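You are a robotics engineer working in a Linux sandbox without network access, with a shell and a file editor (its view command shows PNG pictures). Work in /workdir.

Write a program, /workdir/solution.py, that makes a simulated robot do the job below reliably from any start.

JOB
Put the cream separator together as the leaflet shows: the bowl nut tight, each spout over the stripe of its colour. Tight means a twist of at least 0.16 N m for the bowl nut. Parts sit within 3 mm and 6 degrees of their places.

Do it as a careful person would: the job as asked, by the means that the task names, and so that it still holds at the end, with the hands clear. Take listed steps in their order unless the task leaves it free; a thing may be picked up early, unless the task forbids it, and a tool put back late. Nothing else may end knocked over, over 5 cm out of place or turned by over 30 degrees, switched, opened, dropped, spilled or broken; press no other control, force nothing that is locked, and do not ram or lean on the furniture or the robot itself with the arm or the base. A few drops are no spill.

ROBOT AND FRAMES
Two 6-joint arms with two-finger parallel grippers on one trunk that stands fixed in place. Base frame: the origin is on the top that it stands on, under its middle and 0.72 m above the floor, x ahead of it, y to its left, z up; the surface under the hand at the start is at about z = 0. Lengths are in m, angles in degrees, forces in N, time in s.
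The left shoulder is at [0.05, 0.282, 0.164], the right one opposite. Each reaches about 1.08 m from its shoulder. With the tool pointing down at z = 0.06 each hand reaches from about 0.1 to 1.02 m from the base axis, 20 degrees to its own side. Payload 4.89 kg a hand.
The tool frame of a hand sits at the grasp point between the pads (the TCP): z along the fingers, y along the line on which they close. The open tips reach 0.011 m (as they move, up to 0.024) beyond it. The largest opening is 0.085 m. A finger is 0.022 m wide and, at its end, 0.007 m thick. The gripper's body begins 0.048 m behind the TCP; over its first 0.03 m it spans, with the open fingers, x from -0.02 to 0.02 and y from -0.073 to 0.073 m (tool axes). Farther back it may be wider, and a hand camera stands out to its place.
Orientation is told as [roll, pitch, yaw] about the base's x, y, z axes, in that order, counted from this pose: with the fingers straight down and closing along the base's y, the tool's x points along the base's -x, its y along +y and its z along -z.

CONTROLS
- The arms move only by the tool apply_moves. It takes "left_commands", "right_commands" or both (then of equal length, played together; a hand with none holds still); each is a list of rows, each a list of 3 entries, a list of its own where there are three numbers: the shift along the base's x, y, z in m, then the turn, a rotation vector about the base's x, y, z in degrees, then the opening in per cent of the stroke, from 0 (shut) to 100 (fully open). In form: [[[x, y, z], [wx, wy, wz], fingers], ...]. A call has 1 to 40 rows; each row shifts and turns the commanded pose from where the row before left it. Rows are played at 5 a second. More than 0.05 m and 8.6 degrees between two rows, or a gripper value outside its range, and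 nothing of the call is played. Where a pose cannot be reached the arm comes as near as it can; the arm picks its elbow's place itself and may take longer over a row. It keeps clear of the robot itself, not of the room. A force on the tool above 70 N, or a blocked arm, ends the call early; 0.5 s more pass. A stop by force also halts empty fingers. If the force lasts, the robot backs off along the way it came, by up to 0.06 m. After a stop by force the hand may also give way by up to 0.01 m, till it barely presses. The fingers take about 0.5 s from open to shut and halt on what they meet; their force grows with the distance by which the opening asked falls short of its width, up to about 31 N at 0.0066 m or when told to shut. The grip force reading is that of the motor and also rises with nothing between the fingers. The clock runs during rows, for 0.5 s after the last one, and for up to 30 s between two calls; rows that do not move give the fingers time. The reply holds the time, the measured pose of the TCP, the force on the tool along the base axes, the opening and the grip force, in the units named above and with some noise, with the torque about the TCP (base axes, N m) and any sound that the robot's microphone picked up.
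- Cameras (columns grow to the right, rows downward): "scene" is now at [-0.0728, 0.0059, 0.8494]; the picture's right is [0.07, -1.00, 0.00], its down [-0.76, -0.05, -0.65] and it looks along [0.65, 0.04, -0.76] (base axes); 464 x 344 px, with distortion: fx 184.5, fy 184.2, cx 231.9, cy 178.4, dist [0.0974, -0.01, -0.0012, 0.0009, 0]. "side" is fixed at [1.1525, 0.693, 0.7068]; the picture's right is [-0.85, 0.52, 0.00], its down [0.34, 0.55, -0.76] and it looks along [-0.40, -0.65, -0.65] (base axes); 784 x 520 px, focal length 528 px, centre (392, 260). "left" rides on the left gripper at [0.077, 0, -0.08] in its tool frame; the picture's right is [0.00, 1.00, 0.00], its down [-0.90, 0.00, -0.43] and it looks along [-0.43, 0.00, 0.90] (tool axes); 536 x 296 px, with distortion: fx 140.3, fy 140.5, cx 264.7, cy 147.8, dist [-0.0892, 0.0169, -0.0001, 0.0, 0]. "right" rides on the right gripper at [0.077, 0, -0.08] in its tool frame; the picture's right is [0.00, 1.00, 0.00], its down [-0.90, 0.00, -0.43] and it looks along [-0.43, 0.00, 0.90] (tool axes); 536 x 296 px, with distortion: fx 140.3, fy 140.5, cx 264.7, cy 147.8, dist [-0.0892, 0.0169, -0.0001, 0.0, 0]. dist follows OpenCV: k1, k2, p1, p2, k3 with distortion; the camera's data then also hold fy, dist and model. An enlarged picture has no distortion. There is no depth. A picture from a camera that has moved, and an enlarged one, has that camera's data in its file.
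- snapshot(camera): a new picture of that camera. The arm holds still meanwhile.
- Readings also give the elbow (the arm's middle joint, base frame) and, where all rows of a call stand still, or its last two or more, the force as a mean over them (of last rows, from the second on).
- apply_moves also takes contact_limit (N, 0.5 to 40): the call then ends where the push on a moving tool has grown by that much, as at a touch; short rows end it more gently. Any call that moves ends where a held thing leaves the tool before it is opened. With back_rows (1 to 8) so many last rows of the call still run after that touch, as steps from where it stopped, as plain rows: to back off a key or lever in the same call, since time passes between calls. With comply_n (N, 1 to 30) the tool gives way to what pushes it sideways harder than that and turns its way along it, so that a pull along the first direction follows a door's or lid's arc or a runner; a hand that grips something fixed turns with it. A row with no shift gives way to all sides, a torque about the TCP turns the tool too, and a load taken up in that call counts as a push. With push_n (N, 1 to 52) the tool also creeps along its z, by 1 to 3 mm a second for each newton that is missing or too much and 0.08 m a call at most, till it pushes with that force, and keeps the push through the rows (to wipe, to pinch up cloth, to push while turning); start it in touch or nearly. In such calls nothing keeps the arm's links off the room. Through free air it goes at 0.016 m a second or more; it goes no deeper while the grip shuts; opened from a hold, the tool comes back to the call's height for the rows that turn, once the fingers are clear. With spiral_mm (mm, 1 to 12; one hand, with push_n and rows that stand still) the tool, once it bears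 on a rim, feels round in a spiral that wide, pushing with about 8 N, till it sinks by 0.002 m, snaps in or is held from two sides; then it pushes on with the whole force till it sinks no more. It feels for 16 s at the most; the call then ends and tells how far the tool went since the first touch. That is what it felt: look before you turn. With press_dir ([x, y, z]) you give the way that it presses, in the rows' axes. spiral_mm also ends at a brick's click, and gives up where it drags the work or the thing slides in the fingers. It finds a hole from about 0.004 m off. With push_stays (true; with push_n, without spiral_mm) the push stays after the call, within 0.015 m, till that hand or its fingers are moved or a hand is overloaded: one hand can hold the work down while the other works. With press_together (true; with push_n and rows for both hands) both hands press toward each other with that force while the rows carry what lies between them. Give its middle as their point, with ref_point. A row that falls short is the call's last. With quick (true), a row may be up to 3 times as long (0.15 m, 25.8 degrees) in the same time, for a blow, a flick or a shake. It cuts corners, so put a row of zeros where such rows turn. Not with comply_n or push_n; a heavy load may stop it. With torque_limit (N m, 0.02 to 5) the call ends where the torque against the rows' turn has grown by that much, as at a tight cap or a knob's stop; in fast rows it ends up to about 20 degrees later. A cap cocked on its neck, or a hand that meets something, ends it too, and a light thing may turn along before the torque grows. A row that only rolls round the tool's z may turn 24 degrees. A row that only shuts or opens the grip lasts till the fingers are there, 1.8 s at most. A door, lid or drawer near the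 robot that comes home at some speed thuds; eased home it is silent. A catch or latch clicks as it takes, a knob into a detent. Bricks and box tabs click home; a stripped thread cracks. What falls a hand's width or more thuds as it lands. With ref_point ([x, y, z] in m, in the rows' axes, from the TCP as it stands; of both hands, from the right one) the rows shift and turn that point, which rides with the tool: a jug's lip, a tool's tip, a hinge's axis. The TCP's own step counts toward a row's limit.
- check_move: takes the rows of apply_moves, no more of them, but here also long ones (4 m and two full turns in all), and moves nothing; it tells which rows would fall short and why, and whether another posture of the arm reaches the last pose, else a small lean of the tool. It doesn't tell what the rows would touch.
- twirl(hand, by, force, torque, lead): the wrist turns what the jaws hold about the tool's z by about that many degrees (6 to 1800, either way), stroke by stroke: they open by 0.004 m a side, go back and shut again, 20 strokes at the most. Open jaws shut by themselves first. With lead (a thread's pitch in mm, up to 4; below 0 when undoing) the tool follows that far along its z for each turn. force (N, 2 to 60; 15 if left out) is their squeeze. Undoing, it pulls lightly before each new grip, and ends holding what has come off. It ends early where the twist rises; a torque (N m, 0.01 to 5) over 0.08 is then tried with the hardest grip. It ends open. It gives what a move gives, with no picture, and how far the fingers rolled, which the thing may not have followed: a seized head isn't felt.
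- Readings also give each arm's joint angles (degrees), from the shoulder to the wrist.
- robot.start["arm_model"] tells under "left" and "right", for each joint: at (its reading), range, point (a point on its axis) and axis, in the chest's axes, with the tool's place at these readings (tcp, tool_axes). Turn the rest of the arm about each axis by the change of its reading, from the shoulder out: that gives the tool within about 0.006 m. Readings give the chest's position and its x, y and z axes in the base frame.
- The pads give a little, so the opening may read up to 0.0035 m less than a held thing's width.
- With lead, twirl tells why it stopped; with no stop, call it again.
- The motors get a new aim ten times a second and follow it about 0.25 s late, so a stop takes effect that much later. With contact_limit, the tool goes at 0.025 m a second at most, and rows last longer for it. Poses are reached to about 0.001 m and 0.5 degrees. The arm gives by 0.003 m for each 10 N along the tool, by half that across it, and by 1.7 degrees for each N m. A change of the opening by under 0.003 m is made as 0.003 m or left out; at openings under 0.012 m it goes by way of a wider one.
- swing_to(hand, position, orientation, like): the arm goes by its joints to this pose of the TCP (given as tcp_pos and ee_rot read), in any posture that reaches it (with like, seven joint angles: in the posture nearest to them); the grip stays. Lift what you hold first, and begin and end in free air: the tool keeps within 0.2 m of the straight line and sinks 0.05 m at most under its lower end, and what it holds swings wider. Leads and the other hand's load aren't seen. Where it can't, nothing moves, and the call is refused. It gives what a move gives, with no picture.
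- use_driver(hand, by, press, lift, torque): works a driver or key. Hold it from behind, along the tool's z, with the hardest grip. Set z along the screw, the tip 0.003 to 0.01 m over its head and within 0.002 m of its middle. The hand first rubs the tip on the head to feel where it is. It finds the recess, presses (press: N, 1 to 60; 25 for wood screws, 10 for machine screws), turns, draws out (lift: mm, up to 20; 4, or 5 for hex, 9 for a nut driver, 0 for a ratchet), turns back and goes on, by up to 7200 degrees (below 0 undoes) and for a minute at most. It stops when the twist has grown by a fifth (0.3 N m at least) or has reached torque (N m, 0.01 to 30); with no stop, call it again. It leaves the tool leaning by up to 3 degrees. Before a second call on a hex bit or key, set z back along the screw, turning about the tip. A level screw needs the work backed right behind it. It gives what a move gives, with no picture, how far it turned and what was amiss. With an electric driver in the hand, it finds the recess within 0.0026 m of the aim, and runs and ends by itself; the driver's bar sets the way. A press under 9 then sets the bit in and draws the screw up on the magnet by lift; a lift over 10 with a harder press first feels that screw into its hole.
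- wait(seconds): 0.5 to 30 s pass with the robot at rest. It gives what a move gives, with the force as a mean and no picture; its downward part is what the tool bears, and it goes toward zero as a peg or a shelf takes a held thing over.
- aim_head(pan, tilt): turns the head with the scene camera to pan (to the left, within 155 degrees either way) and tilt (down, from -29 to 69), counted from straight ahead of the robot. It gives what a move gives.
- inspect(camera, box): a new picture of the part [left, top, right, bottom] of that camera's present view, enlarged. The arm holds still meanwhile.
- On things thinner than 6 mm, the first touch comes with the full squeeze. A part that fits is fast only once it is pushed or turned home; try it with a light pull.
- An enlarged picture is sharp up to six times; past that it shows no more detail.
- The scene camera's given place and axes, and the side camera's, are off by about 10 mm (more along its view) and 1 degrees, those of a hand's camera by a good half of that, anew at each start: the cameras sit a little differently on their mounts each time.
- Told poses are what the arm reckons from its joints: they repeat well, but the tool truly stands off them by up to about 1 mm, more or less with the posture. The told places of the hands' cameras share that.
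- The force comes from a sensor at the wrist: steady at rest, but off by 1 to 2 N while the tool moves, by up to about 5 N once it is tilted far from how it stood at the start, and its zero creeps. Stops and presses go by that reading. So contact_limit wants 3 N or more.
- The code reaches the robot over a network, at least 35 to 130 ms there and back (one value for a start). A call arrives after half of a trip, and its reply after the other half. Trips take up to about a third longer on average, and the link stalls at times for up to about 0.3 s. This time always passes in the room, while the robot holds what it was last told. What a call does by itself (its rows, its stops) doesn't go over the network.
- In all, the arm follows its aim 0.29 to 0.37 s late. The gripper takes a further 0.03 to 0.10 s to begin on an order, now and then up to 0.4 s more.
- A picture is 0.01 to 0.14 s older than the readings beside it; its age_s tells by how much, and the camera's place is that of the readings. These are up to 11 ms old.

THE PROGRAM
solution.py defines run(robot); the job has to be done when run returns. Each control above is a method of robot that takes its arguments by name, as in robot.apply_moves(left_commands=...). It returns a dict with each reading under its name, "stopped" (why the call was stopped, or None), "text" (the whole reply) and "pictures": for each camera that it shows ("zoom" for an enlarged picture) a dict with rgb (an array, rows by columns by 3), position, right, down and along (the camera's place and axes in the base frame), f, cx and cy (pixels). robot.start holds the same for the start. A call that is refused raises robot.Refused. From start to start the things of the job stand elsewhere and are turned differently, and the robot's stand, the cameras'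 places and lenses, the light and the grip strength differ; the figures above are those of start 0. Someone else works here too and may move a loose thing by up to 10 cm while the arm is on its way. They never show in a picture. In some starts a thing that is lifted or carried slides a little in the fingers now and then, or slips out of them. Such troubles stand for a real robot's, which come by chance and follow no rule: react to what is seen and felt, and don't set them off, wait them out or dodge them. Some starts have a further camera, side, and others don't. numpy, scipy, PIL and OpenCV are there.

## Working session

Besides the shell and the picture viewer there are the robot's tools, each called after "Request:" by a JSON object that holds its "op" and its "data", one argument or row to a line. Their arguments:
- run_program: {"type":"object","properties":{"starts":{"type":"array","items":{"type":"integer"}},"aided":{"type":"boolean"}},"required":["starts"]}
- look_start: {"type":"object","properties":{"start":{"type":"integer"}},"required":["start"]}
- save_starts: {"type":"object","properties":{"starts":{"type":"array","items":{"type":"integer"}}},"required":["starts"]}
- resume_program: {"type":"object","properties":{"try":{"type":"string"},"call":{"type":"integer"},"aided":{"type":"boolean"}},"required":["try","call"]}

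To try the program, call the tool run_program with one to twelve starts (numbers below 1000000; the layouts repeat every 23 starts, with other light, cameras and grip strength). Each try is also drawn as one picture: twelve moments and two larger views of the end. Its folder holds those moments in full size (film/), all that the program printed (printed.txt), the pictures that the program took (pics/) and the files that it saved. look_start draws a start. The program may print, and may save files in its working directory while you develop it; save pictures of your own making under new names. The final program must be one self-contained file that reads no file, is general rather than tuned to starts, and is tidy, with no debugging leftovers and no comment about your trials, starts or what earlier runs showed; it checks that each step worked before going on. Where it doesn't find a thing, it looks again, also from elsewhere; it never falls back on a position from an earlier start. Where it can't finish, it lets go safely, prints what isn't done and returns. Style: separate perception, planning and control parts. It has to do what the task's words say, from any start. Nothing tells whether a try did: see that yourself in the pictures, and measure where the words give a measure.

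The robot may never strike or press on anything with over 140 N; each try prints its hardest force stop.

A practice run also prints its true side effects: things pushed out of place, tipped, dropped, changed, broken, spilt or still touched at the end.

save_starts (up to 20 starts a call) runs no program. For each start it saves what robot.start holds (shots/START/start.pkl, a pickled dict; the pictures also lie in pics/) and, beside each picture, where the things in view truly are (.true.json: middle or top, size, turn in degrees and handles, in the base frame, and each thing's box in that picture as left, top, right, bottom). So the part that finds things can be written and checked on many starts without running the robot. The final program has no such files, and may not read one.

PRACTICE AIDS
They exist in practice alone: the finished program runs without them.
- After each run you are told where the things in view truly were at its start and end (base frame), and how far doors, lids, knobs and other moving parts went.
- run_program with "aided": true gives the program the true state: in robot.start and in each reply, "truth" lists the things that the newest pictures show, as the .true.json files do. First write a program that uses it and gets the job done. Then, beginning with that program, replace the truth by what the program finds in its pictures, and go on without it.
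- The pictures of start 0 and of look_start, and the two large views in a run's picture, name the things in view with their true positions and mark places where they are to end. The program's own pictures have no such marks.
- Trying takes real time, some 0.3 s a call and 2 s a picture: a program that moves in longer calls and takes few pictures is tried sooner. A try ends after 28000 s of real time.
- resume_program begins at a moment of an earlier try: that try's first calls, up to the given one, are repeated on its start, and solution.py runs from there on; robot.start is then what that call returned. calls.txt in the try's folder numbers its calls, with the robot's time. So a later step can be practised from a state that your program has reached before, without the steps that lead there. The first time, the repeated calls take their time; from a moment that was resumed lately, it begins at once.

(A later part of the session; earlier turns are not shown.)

```bash
cd /workdir; pgrep -fa mc.py | head; cat tmp/mc0.txt tmp/mc1.txt | wc -l; cat tmp/mc0.txt tmp/mc1.txt | grep -v " ok "; grep -h "\[14: \(milk\|blue\)" tmp/mc?.txt; sed -n '/def harmless_rests/,/def placing/p' src/60_plan.py; sed -n '/def tighten/,/def assemble/p' src/90_job.py
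```

```text
49
2 027_start87 [ 0.77 -0.21] FAIL at 13 bowl nut: no hand can take it from where it is  44s
32 027_start87 [ 0.77 -0.21] ok [14: milk r y15>15 p-0] [14: float r y30>-90 p20] 49s
34 031_start70 [ 0.77 -0.21] ok [14: float r y-30>-45 p20] [14: milk r y60>60 p18] [14: stopper r y12>-91 p-4] 55s
42 031_start70 [ 0.77 -0.21] ok [13: bowl r y45>45 p12] [14: float r y45>60 p20] [14: milk r y45>45 p18] 50s
    def harmless_rests(self, thing, is_possible):
        """The poses of rest from which a thing can be fitted, and in which it leaves a task possible."""
        scene, moved = self.scene.without(thing), Thing(thing.kind, thing.pose)
        then = Planner(scene, self.arms)
        scene.loose.append(moved)
        own = next(step for step in STEPS[len(scene.stack) - 1:] if step.kind is thing.kind)
        for moved.pose in self.free_rests(thing):
            if is_possible(then) and then.fitting(moved, own):
                yield moved.pose

    def clearing(self, thing, reach, is_possible):
        """A neighbour that hinders a task at a thing, alone or with a second one, and the way to move it aside; or None.
        The task is given as a test of whether a planner can do it."""
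        def without(*things):
            return Planner(self.scene.without(*things), self.arms)

        near = sorted((other for other in self.scene.neighbours(thing, reach) if other.kind.grips),
                      key=lambda other: (other.kind.perch is not None, gap(other.middle, thing.middle)))
        groups = [*permutations(near, 1), *permutations(near[:5], 2)] if is_possible(without(*near)) else []
        for first, *second in groups:
            if is_possible(without(first, *second)):
                for rest in without(*second).harmless_rests(first, is_possible):
                    way = self.scene.is_free(Thing(first.kind, rest), first) and self.resting(first, first.pose, rest)
                    if way:
                        return first, way
        return None

    def placing(self, thing, way, hover, goals):
    def tighten(self):
        """Tightens the nut, or else moves a thing that leaves the hands no room for that."""
        hood_thing, nut_thing = self.scene.stack[-2:]
        planner = self.crew.planner
        self.scout.recover(STEPS[len(self.scene.stack) - 1])
        plan = planner.tightening(nut_thing, hood_thing)
        if plan:
            self.fitter.tighten(nut_thing, *plan)
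            self.tight = True
        elif move := planner.clearing(hood_thing, 0.6, lambda then: then.tightening(nut_thing, hood_thing)):
            self.fitter.move(*move)
        else:
            raise Trouble("there is no room to hold the bowl")
        return self.tight

    def assemble(self):
```

```bash
pkill -f mc.py; cd /workdir; ls; wc -l src/*
```

```text
build.py
dev
m.py
pics
runs
shots
solution.py
src
start0
tmp
    19 src/00_head.py
   249 src/10_geometry.py
    76 src/20_parts.py
   154 src/25_job.py
   151 src/30_vision.py
   124 src/35_fit.py
   390 src/40_scene.py
    90 src/50_arm.py
   127 src/55_room.py
   285 src/60_plan.py
   147 src/70_hand.py
   223 src/75_crew.py
   263 src/80_fitter.py
   102 src/90_job.py
  2400 total
```

```bash
cd /workdir; diff -r tmp/src_bak8 src
```

```text
diff -r tmp/src_bak8/00_head.py src/00_head.py
15c15
< from itertools import product
---
> from itertools import permutations, product
diff -r tmp/src_bak8/40_scene.py src/40_scene.py
189c189
<     def without(self, thing):
---
>     def without(self, *things):
191c191
<         rest.loose = [other for other in self.loose if other is not thing]
---
>         rest.loose = [other for other in self.loose if other not in things]
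diff -r tmp/src_bak8/60_plan.py src/60_plan.py
223,233c223,245
<     def clearing(self, thing, step):
<         """A neighbour that keeps the hands from a thing and the way to move it aside, or None."""
<         near = [other for other in self.scene.neighbours(thing, 0.16) if other.kind.grips]
<         for other in sorted(near, key=lambda other: (other.kind.perch is not None, gap(other.middle, thing.middle))):
<             scene = self.scene.without(other)
<             then, moved = Planner(scene, self.arms), Thing(other.kind, other.pose)
<             if then.fitting(thing, step):
<                 scene.loose.append(moved)
<                 own = next(later for later in STEPS[STEPS.index(step):] if later.kind is other.kind)
<                 for moved.pose in self.free_rests(other):
<                     way = then.fitting(thing, step) and then.fitting(moved, own) and self.resting(other, other.pose, moved.pose)
---
>     def harmless_rests(self, thing, is_possible):
>         """The poses of rest from which a thing can be fitted, and in which it leaves a task possible."""
>         scene, moved = self.scene.without(thing), Thing(thing.kind, thing.pose)
>         then = Planner(scene, self.arms)
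>         scene.loose.append(moved)
>         own = next(step for step in STEPS[len(scene.stack) - 1:] if step.kind is thing.kind)
>         for moved.pose in self.free_rests(thing):
>             if is_possible(then) and then.fitting(moved, own):
>                 yield moved.pose
> 
>     def clearing(self, thing, reach, is_possible):
>         """A neighbour that hinders a task at a thing, alone or with a second one, and the way to move it aside; or None.
>         The task is given as a test of whether a planner can do it."""
>         def without(*things):
>             return Planner(self.scene.without(*things), self.arms)
> 
>         near = sorted((other for other in self.scene.neighbours(thing, reach) if other.kind.grips),
>                       key=lambda other: (other.kind.perch is not None, gap(other.middle, thing.middle)))
>         groups = [*permutations(near, 1), *permutations(near[:5], 2)] if is_possible(without(*near)) else []
>         for first, *second in groups:
>             if is_possible(without(first, *second)):
>                 for rest in without(*second).harmless_rests(first, is_possible):
>                     way = self.scene.is_free(Thing(first.kind, rest), first) and self.resting(first, first.pose, rest)
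235c247
<                         return other, way
---
>                         return first, way
261c273
<             for azimuth, pitch in product(range(0, 360, 6), HOOD_HOLD.pitches):
---
>             for azimuth, pitch in product(range(0, 360, 3), HOOD_HOLD.pitches):
diff -r tmp/src_bak8/80_fitter.py src/80_fitter.py
248,254c248,249
<     def tighten(self):
<         """One hand holds the bowl by its hood while the other turns the nut tight."""
<         hood_thing, nut_thing = self.scene.stack[-2:]
<         plan = self.planner.tightening(nut_thing, hood_thing)
<         if not plan:
<             raise Trouble("there is no room to hold the bowl")
<         side, hold, turning = plan
---
>     def tighten(self, nut_thing, side, hold, turning):
>         """The hand of one side holds the bowl by its hood while the other turns the nut tight."""
diff -r tmp/src_bak8/90_job.py src/90_job.py
47c47
<         move = next(moves, None) or planner.clearing(things[0], step)
---
>         move = next(moves, None) or planner.clearing(things[0], 0.16, lambda then: then.fitting(things[0], step))
56,58c56,68
<         self.fitter.tighten()
<         self.tight = True
<         return True
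---
>         """Tightens the nut, or else moves a thing that leaves the hands no room for that."""
>         hood_thing, nut_thing = self.scene.stack[-2:]
>         planner = self.crew.planner
>         self.scout.recover(STEPS[len(self.scene.stack) - 1])
>         plan = planner.tightening(nut_thing, hood_thing)
>         if plan:
>             self.fitter.tighten(nut_thing, *plan)
>             self.tight = True
>         elif move := planner.clearing(hood_thing, 0.6, lambda then: then.tightening(nut_thing, hood_thing)):
>             self.fitter.move(*move)
>         else:
>             raise Trouble("there is no room to hold the bowl")
>         return self.tight
```

```bash
cd /workdir; cat src/60_plan.py src/90_job.py
```

```text
# --------------------------------------------------------------------------- planning: grips and transfers

OTHER = {"left": "right", "right": "left"}
EASY, CHANCY = 0.7, 1.5
PARKS = {"left": Pose((0.45, 0.32, 0.43), DOWN), "right": Pose((0.45, -0.29, 0.43), DOWN)}
MEETING = np.array([0.6, 0.0, 0.46])


@dataclass
class Stop:
    """A pose of the tool at a part, and the pose off it where its free travel ends and begins.
    The part has some drop left from there."""
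    tool: Pose
    hover: Pose
    drop: float = 0.0
    cost: float = 0.0


@dataclass
class Transfer:
    """How a hand takes a thing from a start to a goal, which is a step's seat if a step is given.
    The hold is the tool's pose in the thing's frame. The risk grows as the pick leaves less room and reach.
    A thing that is upside down may be turned over on its way, with the help of the other hand."""
    side: str
    grip: Grip
    point: np.ndarray
    hold: Pose
    pick: Stop
    place: Stop
    start: Pose
    goal: Pose
    step: Step
    risk: float
    turns_over: bool = False


class Planner:
    """Chooses hands, grips and poses. While one hand works, the other is taken to be at its stand."""

    def __init__(self, scene, arms, stands=PARKS):
        self.scene, self.arms, self.stands = scene, arms, stands

    def beside(self, side, tool):
        """A planner for the time that one hand stays at a pose."""
        return Planner(self.scene, self.arms, {**self.stands, side: tool})

    def room(self, side, without=None, plus=()):
        other = self.stands[OTHER[side]]
        solids = self.scene.solids(without) + [*self.scene.furniture.items(), (OPEN_HAND, other), *plus]
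        return Room(self.arms[side], solids, self.arms[OTHER[side]].posture(other)[0])

    def stop(self, side, thing, grip, pose, hold, drop=0.0):
        """The stop at which the hand takes or leaves a thing that is at a pose, or None. It may leave it
        up to some drop higher, where the fingers have room."""
        bare, full = self.room(side, thing), self.room(side, thing, [(thing.kind.shape, pose)])
        for rise in np.arange(0, drop + 1e-6, 0.002):
            tool = (pose * hold).raised(rise)
            if all(bare.clearance(tool, width, None, CLOSE) >= CLOSE for width in (grip.opening, grip.width)):
                break
        else:
            return None
        load = load_points(thing.kind.shape, hold.inverse())
        hover = bare.hover(tool, grip.opening, lambda at: bare.roomy(at, grip.width, load) and full.roomy(at, grip.opening))
        tight = 2 - (bare.clearance(tool.raised(0.006), grip.opening, None, 0.01) + bare.arm_room(tool, 0.01)) / 0.01
        return hover and Stop(tool, hover, rise, 2 * tight + 20 * rise)

    @staticmethod
    def holds(kind, final, spacing):
        """Ways to hold a kind of thing as (cost, grip, pitch, its holds all round)."""
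        for rank, grip in enumerate(kind.grips):
            for (order, pitch), wall in product(enumerate(grip.pitches), (1, -1) if grip.radius else (1,)):
                holds = [grip.tool(azimuth, pitch, wall) for azimuth in range(0, 360, spacing)
                         if not kind.has_tube or abs(wrap(azimuth + 90 * wall)) > 40]
                if grip.fits or not final:
                    yield 1.5 * rank + 0.2 * order, grip, pitch, holds

    @staticmethod
    def misgiving(thing, tool, point):
        """A cost for a grip that is like those that have missed the thing."""
        return sum(2 * (gap(miss.p, tool.out(point)) < 0.015) + 2 * (np.trace(miss.R.T @ tool.R) > 2.3)
                   for miss in thing.misses_here)

    def transfer(self, thing, start, goals, step=None):
        """The best way to take a thing from a start to one of some goals in one grip, or None."""
        return self._transfer(thing, start, goals, step, 15) or self._transfer(thing, start, goals, step, 6)

    def _pairings(self, thing, start, goals, step, spacing):
        """Ways to pick and place a thing that the arms reach, as (cost, side, grip, pitch, pick, place).
        The last two are the thing's pose with a hold. The fingers close about level."""
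        def strain(side, tool, screw=0.0):
            arm = self.arms[side]
            fine = abs(tool.R[2, 1]) < 0.27 and (not screw or arm.posture(tool)[1] - screw > -arm.roll_range)
            return arm.strain(tool) if fine else np.inf

        for side, (cost, grip, pitch, holds) in product(self.arms, list(self.holds(thing.kind, step, spacing))):
            picks = [((start, hold), start * hold) for hold in holds]
            picks = [(strain(side, tool) + self.misgiving(thing, tool, grip.point(pitch)), pick, tool) for pick, tool in picks]
            picks = [entry for entry in picks if entry[0] < np.inf]
            for goal, hold in product(goals, holds) if picks else ():
                end = goal * hold
                second, place = strain(side, end, step.screw if step else 0), (goal, hold)
                any_turn = not thing.kind.has_tube and (step or thing.kind is not stopper)
                for first, pick, tool in picks if second < np.inf else ():
                    if any_turn or pick[1] is hold:
                        turning = np.arccos(np.clip(tool.R[:, 1] @ end.R[:, 1], -1, 1))
                        yield cost + first + second + 0.15 * turning, side, grip, pitch, pick, place

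    def _transfer(self, thing, start, goals, step, spacing):
        ways, stops, routes = list(self._pairings(thing, start, goals, step, spacing)), {}, 0
        queue = sorted((way[0], k, False) for k, way in enumerate(ways))
        while queue and routes < 6:
            cost, k, checked = heapq.heappop(queue)
            _, side, grip, pitch, (_, hold), (goal, leave) = ways[k]
            for key, drop in (((side, start, hold), 0.0), ((side, goal, leave), grip.drop)):
                if key not in stops:
                    stops[key] = self.stop(side, thing, grip, *key[1:], drop)
                if not stops[key]:
                    break
            else:
                pick, place = stops[side, start, hold], stops[side, goal, leave]
                if not checked:
                    heapq.heappush(queue, (cost + pick.cost + place.cost, k, True))
                    continue
                routes += 1
                load = load_points(thing.kind.shape, hold.inverse())
                if self.room(side, thing).route(pick.hover, place.hover, grip.width, load):
                    return Transfer(side, grip, grip.point(pitch), hold, pick, place, start, goal * leave * hold.inverse(),
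                                    step, pick.cost + self.arms[side].strain(pick.tool))
        return None

    def free_perches(self, thing):
        """The poses of a thing on the free perches of its kind, the nearest first."""
        rests = [Pose((*perch.p[:2], thing.kind.height)) for shape, perch in self.scene.perches if shape is thing.kind.perch]
        rests = [rest for rest in rests if self.scene.is_free(Thing(thing.kind, rest), thing)]
        return sorted(rests, key=lambda rest: gap(rest.p, self.scene.stack[0].pose.p))

    def free_rests(self, thing):
        """Poses in which a thing can be set down: on a free perch unless it is overturned, and on the board
        at a few spots with the most room round them."""
        yield from self.free_perches(thing)[:4 * (thing.pose.tilt < OVERTURNED)]
        others = self.scene.solids(thing)
        spots = np.array(self.scene.spots)
        room = np.min([shape.distance(pose.into(spots + UP * 0.012)) for shape, pose in others], axis=0)
        far = np.linalg.norm(spots - self.scene.stack[0].pose.p + [0.1, 0, 0], axis=1)
        chosen = []
        for spot in spots[np.argsort(0.2 * far - np.minimum(room, thing.kind.shape.radius + 0.02))]:
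            if len(chosen) < 7 and all(gap(spot, other) > 0.08 for other in chosen):
                chosen.append(spot)
        for spot, direction in product(chosen, (180, 90, 270, 0) if thing.kind.has_tube or thing.kind is stopper else (0,)):
            pose = Pose(spot, turn("z", direction))
            if thing.kind is stopper:
                pose = self.scene.settled(spot, direction)
            points = pose.out(thing.kind.shape.skin)
            if min(shape.distance(at.into(points)).min() for shape, at in others) > 0.008:
                yield pose

    def fitting(self, thing, step, start=None):
        """The way to take a thing to its seat in one grip when its step's turn has come, or None."""
        then = self.scene.ahead(step)
        return Planner(then, self.arms).transfer(thing, start or thing.pose, [then.seat(step)], step)

    def resting(self, thing, start, rest):
        """The way to take a thing from a start to a pose of rest, or None. An overturned one may be left leaning,
        to tip into that."""
        leans = thing.kind.leans if start.tilt > OVERTURNED else ()
        goals = [thing.kind.body.lying(rest.p, direction, lean) for lean, direction in product(leans, range(0, 360, 30))]
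        return self.transfer(thing, start, [rest, *goals])

    def risk_from(self, thing, step, rest):
        """The risk of taking a thing on from a pose of rest: to its seat, or else by way of a perch."""
        way = self.fitting(thing, step, rest)
        lies_flat = thing.kind is disc and rest.p[2] < disc.height
        perched = not way and lies_flat and self.transfer(thing, rest, self.free_perches(thing))
        return way.risk if way else perched.risk + 2 * CHANCY if perched else np.inf

    def relay(self, thing, step, risk=np.inf):
        """The way to move a thing to a place from which it can be fitted with less than some risk, or None."""
        best = None
        for rest in self.free_rests(thing):
            then = self.risk_from(thing, step, rest)
            first = then < risk and self.resting(thing, thing.pose, rest)
            if first:
                best, risk = first, then
            if risk < EASY:
                break
        return best

    def shifting(self, thing, step):
        """The way to take an overturned thing as it lies to a place where it can be righted, or None."""
        if thing.pose.tilt < OVERTURNED or not thing.kind.leans:
            return None
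        tilt = min(thing.kind.falls, key=lambda tilt: abs(tilt - thing.pose.tilt))
        for rest in (rest for rest in self.free_rests(thing) if self.fitting(thing, step, rest)):
            for direction in (180, 270, 90):
                there = thing.kind.body.lying(rest.p, direction, tilt)
                way = self.resting(thing, there, rest) and self.transfer(thing, thing.pose, [there])
                if way:
                    return way
        return None

    def advancing(self, thing, step):
        """The way to take a thing to its seat, or else to a better place; or None. One that the fingers have
        missed again and again is rather moved first."""
        if thing.kind.perch is PEG and thing.pose.tilt > 90:
            way = self.transfer(thing, thing.pose, [Pose(MEETING, DOWN)])
            return way and replace(way, step=step, turns_over=True)
        awkward = len(thing.misses_here) > 1 and self.relay(thing, step)
        return awkward or self.fitting(thing, step) or self.relay(thing, step) or self.shifting(thing, step)

    def cradle(self, side):
        """The pose in which a hand takes a cone from the side at the meeting point, with half a turn of its wrist to spare."""
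        arm = self.arms[side]
        R = tool_axes(arm.bearing(Pose(MEETING, DOWN)), 90) @ turn("z", 20 * arm.outward)
        return Pose(MEETING - R @ SIDE_GRIP.point(90), R)

    def offering(self, side, held, upright):
        """The pose in which a hand has a cone lie in the other hand's cradle, given the cone's pose in the tool's frame."""
        cradle = self.cradle(OTHER[side])
        axis = cradle.R[:, 0] * (-1 if upright else 1)
        turns = [Rotation.align_vectors([axis, way * cradle.axis], [held.axis, (0, 1, 0)])[0].as_matrix() for way in (1, -1)]
        return min((Pose(MEETING - R @ held.out(UP * SIDE_GRIP.height), R) for R in turns), key=self.arms[side].strain)

    def harmless_rests(self, thing, is_possible):
        """The poses of rest from which a thing can be fitted, and in which it leaves a task possible."""
        scene, moved = self.scene.without(thing), Thing(thing.kind, thing.pose)
        then = Planner(scene, self.arms)
        scene.loose.append(moved)
        own = next(step for step in STEPS[len(scene.stack) - 1:] if step.kind is thing.kind)
        for moved.pose in self.free_rests(thing):
            if is_possible(then) and then.fitting(moved, own):
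                yield moved.pose

    def clearing(self, thing, reach, is_possible):
        """A neighbour that hinders a task at a thing, alone or with a second one, and the way to move it aside; or None.
        The task is given as a test of whether a planner can do it."""
        def without(*things):
            return Planner(self.scene.without(*things), self.arms)

        near = sorted((other for other in self.scene.neighbours(thing, reach) if other.kind.grips),
                      key=lambda other: (other.kind.perch is not None, gap(other.middle, thing.middle)))
        groups = [*permutations(near, 1), *permutations(near[:5], 2)] if is_possible(without(*near)) else []
        for first, *second in groups:
            if is_possible(without(first, *second)):
                for rest in without(*second).harmless_rests(first, is_possible):
                    way = self.scene.is_free(Thing(first.kind, rest), first) and self.resting(first, first.pose, rest)
                    if way:
                        return first, way
        return None

    def placing(self, thing, way, hover, goals):
        """The way on for a thing that is held at a hover, to the first of some goals that it can get to; or None."""
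        room, load = self.room(way.side, thing), load_points(thing.kind.shape, way.hold.inverse())
        for goal, turned in product(goals, (0, 45, -45, 90, -90, 135, -135, 180)):
            goal = goal if thing.kind.has_tube else goal * Pose(R=turn("z", turned))
            place = self.stop(way.side, thing, way.grip, goal, way.hold, way.grip.drop)
            if place and room.route(hover, place.hover, way.grip.width, load):
                return replace(way, place=place, goal=goal)
        return None

    def refuge(self, thing, way, hover):
        """The way to set down a thing that is held at a hover: where it was taken from if that is on the board,
        or else elsewhere."""
        origin = [way.start] * bool(way.start.p[2] < 0.04 and self.scene.ground(way.start.out(thing.kind.body.skin)).all())
        return self.placing(thing, replace(way, step=None), hover, [*origin, *self.free_rests(thing)])

    def tightening(self, nut_thing, hood_thing):
        """The hand that holds the hood, its stop there and the other hand's stop at the nut; or None."""
        options = []
        for side, arm in self.arms.items():
            nut_hold = nut.grips[0].tool(self.arms[OTHER[side]].bearing(Pose(nut_thing.pose.p, DOWN)), 0)
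            lowest = (Pose(nut_thing.pose.p) * nut_hold).raised(-NUT_RUN)
            room = self.beside(OTHER[side], lowest).room(side, None, [(TURNING_HAND, lowest)])
            for azimuth, pitch in product(range(0, 360, 3), HOOD_HOLD.pitches):
                tool = Pose(hood_thing.pose.p) * HOOD_HOLD.tool(azimuth, pitch)
                if arm.strain(tool) < np.inf and room.clearance(tool, STROKE, None, CLOSE) >= CLOSE:
                    options.append((arm.strain(tool) - 100 * room.arm_room(tool, 0.02), side, tool, nut_hold))
        for _, side, tool, nut_hold in sorted(options, key=lambda option: option[0]):
            room, then = self.room(side), self.beside(side, tool)
            ways = (unit(UP - tool.axis * slant) for slant in (0, 0.7))
            hover = next(filter(None, (room.hover(tool, STROKE, lambda at: room.roomy(at, STROKE), way) for way in ways)), None)
            turner = hover and then.stop(OTHER[side], nut_thing, nut.grips[0], Pose(nut_thing.pose.p), nut_hold)
            if turner and room.route(PARKS[side], hover, STROKE) and then.room(OTHER[side]).route(
                    PARKS[OTHER[side]], turner.hover, nut.grips[0].opening):
                return side, Stop(tool, hover), turner
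        return None
# --------------------------------------------------------------------------- the job

ATTEMPTS = 15


class Job:
    """Works through the leaflet's steps, and tries anew whatever goes wrong."""

    def __init__(self, robot):
        self.scene = Scene()
        self.crew = Crew(robot, self.scene)
        self.scout = Scout(self.crew, self.scene)
        self.fitter = Fitter(self.crew, self.scout, self.scene)
        self.tight = False

    def insist(self, task, action):
        """Repeats an action till it says that the task is done."""
        for _ in range(ATTEMPTS):
            try:
                self.fitter.let_go()
                if action():
                    return
            except Trouble as trouble:
                print(f"{task}: {trouble}")
        raise Trouble(f"{task} failed again and again")

    def fetch_ahead(self, step):
        """Moves a later part to a better place, if the growing stack is about to put it out of easy reach."""
        planner = self.crew.planner
        for later in STEPS[STEPS.index(step) + 1:] if self.tight else ():
            for thing in [thing for thing in self.scene.parts(later) if not thing.lost]:
                direct = planner.fitting(thing, later)
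                risk = direct.risk if direct else np.inf
                way = risk > CHANCY and planner.relay(thing, later, risk - EASY)
                if way:
                    self.fitter.move(thing, way)

    def fit(self, step):
        """Fits a step's part, or else moves it or a neighbour so that it can be taken up for that."""
        if self.scout.recover(step):
            return True
        self.fetch_ahead(step)
        things, planner = [thing for thing in self.scene.parts(step) if not thing.lost], self.crew.planner
        if not things:
            raise Trouble("it is not in sight")
        moves = ((thing, way) for thing in things if (way := planner.advancing(thing, step)))
        move = next(moves, None) or planner.clearing(things[0], 0.16, lambda then: then.fitting(things[0], step))
        if not move:
            things[0].lost = True
            things[0].misses.append(Pose(things[0].middle))
            raise Trouble("no hand can take it from where it is")
        self.fitter.move(*move)
        return move[1].step

    def tighten(self):
        """Tightens the nut, or else moves a thing that leaves the hands no room for that."""
        hood_thing, nut_thing = self.scene.stack[-2:]
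        planner = self.crew.planner
        self.scout.recover(STEPS[len(self.scene.stack) - 1])
        plan = planner.tightening(nut_thing, hood_thing)
        if plan:
            self.fitter.tighten(nut_thing, *plan)
            self.tight = True
        elif move := planner.clearing(hood_thing, 0.6, lambda then: then.tightening(nut_thing, hood_thing)):
            self.fitter.move(*move)
        else:
            raise Trouble("there is no room to hold the bowl")
        return self.tight

    def assemble(self):
        if not self.scene.stack:
            self.scout.take_stock()
        while len(self.scene.stack) <= len(STEPS):
            step = STEPS[len(self.scene.stack) - 1]
            if self.scene.stack[-1].kind is nut and not self.tight:
                self.insist("tightening the nut", self.tighten)
            else:
                self.insist(f"fitting the {step.kind.name}", lambda: self.fit(step))

    def withdraw(self):
        try:
            self.fitter.let_go()
            for side in OTHER:
                self.crew.park(side)
        except Trouble as trouble:
            print(f"withdrawing the hands: {trouble}")

    def report(self):
        undone = [f"the {step.kind.name} is not fitted" for step in STEPS[max(len(self.scene.stack) - 1, 0):]]
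        undone += ["the nut is not tight"] * (not self.tight)
        print(f"Not done: {'; '.join(dict.fromkeys(undone))}." if undone else "The separator is together.")


def run(robot):
    job = Job(robot)
    try:
        job.assemble()
    except Trouble as trouble:
        print(f"Giving up: {trouble}")
    finally:
        job.withdraw()
        job.report()
```

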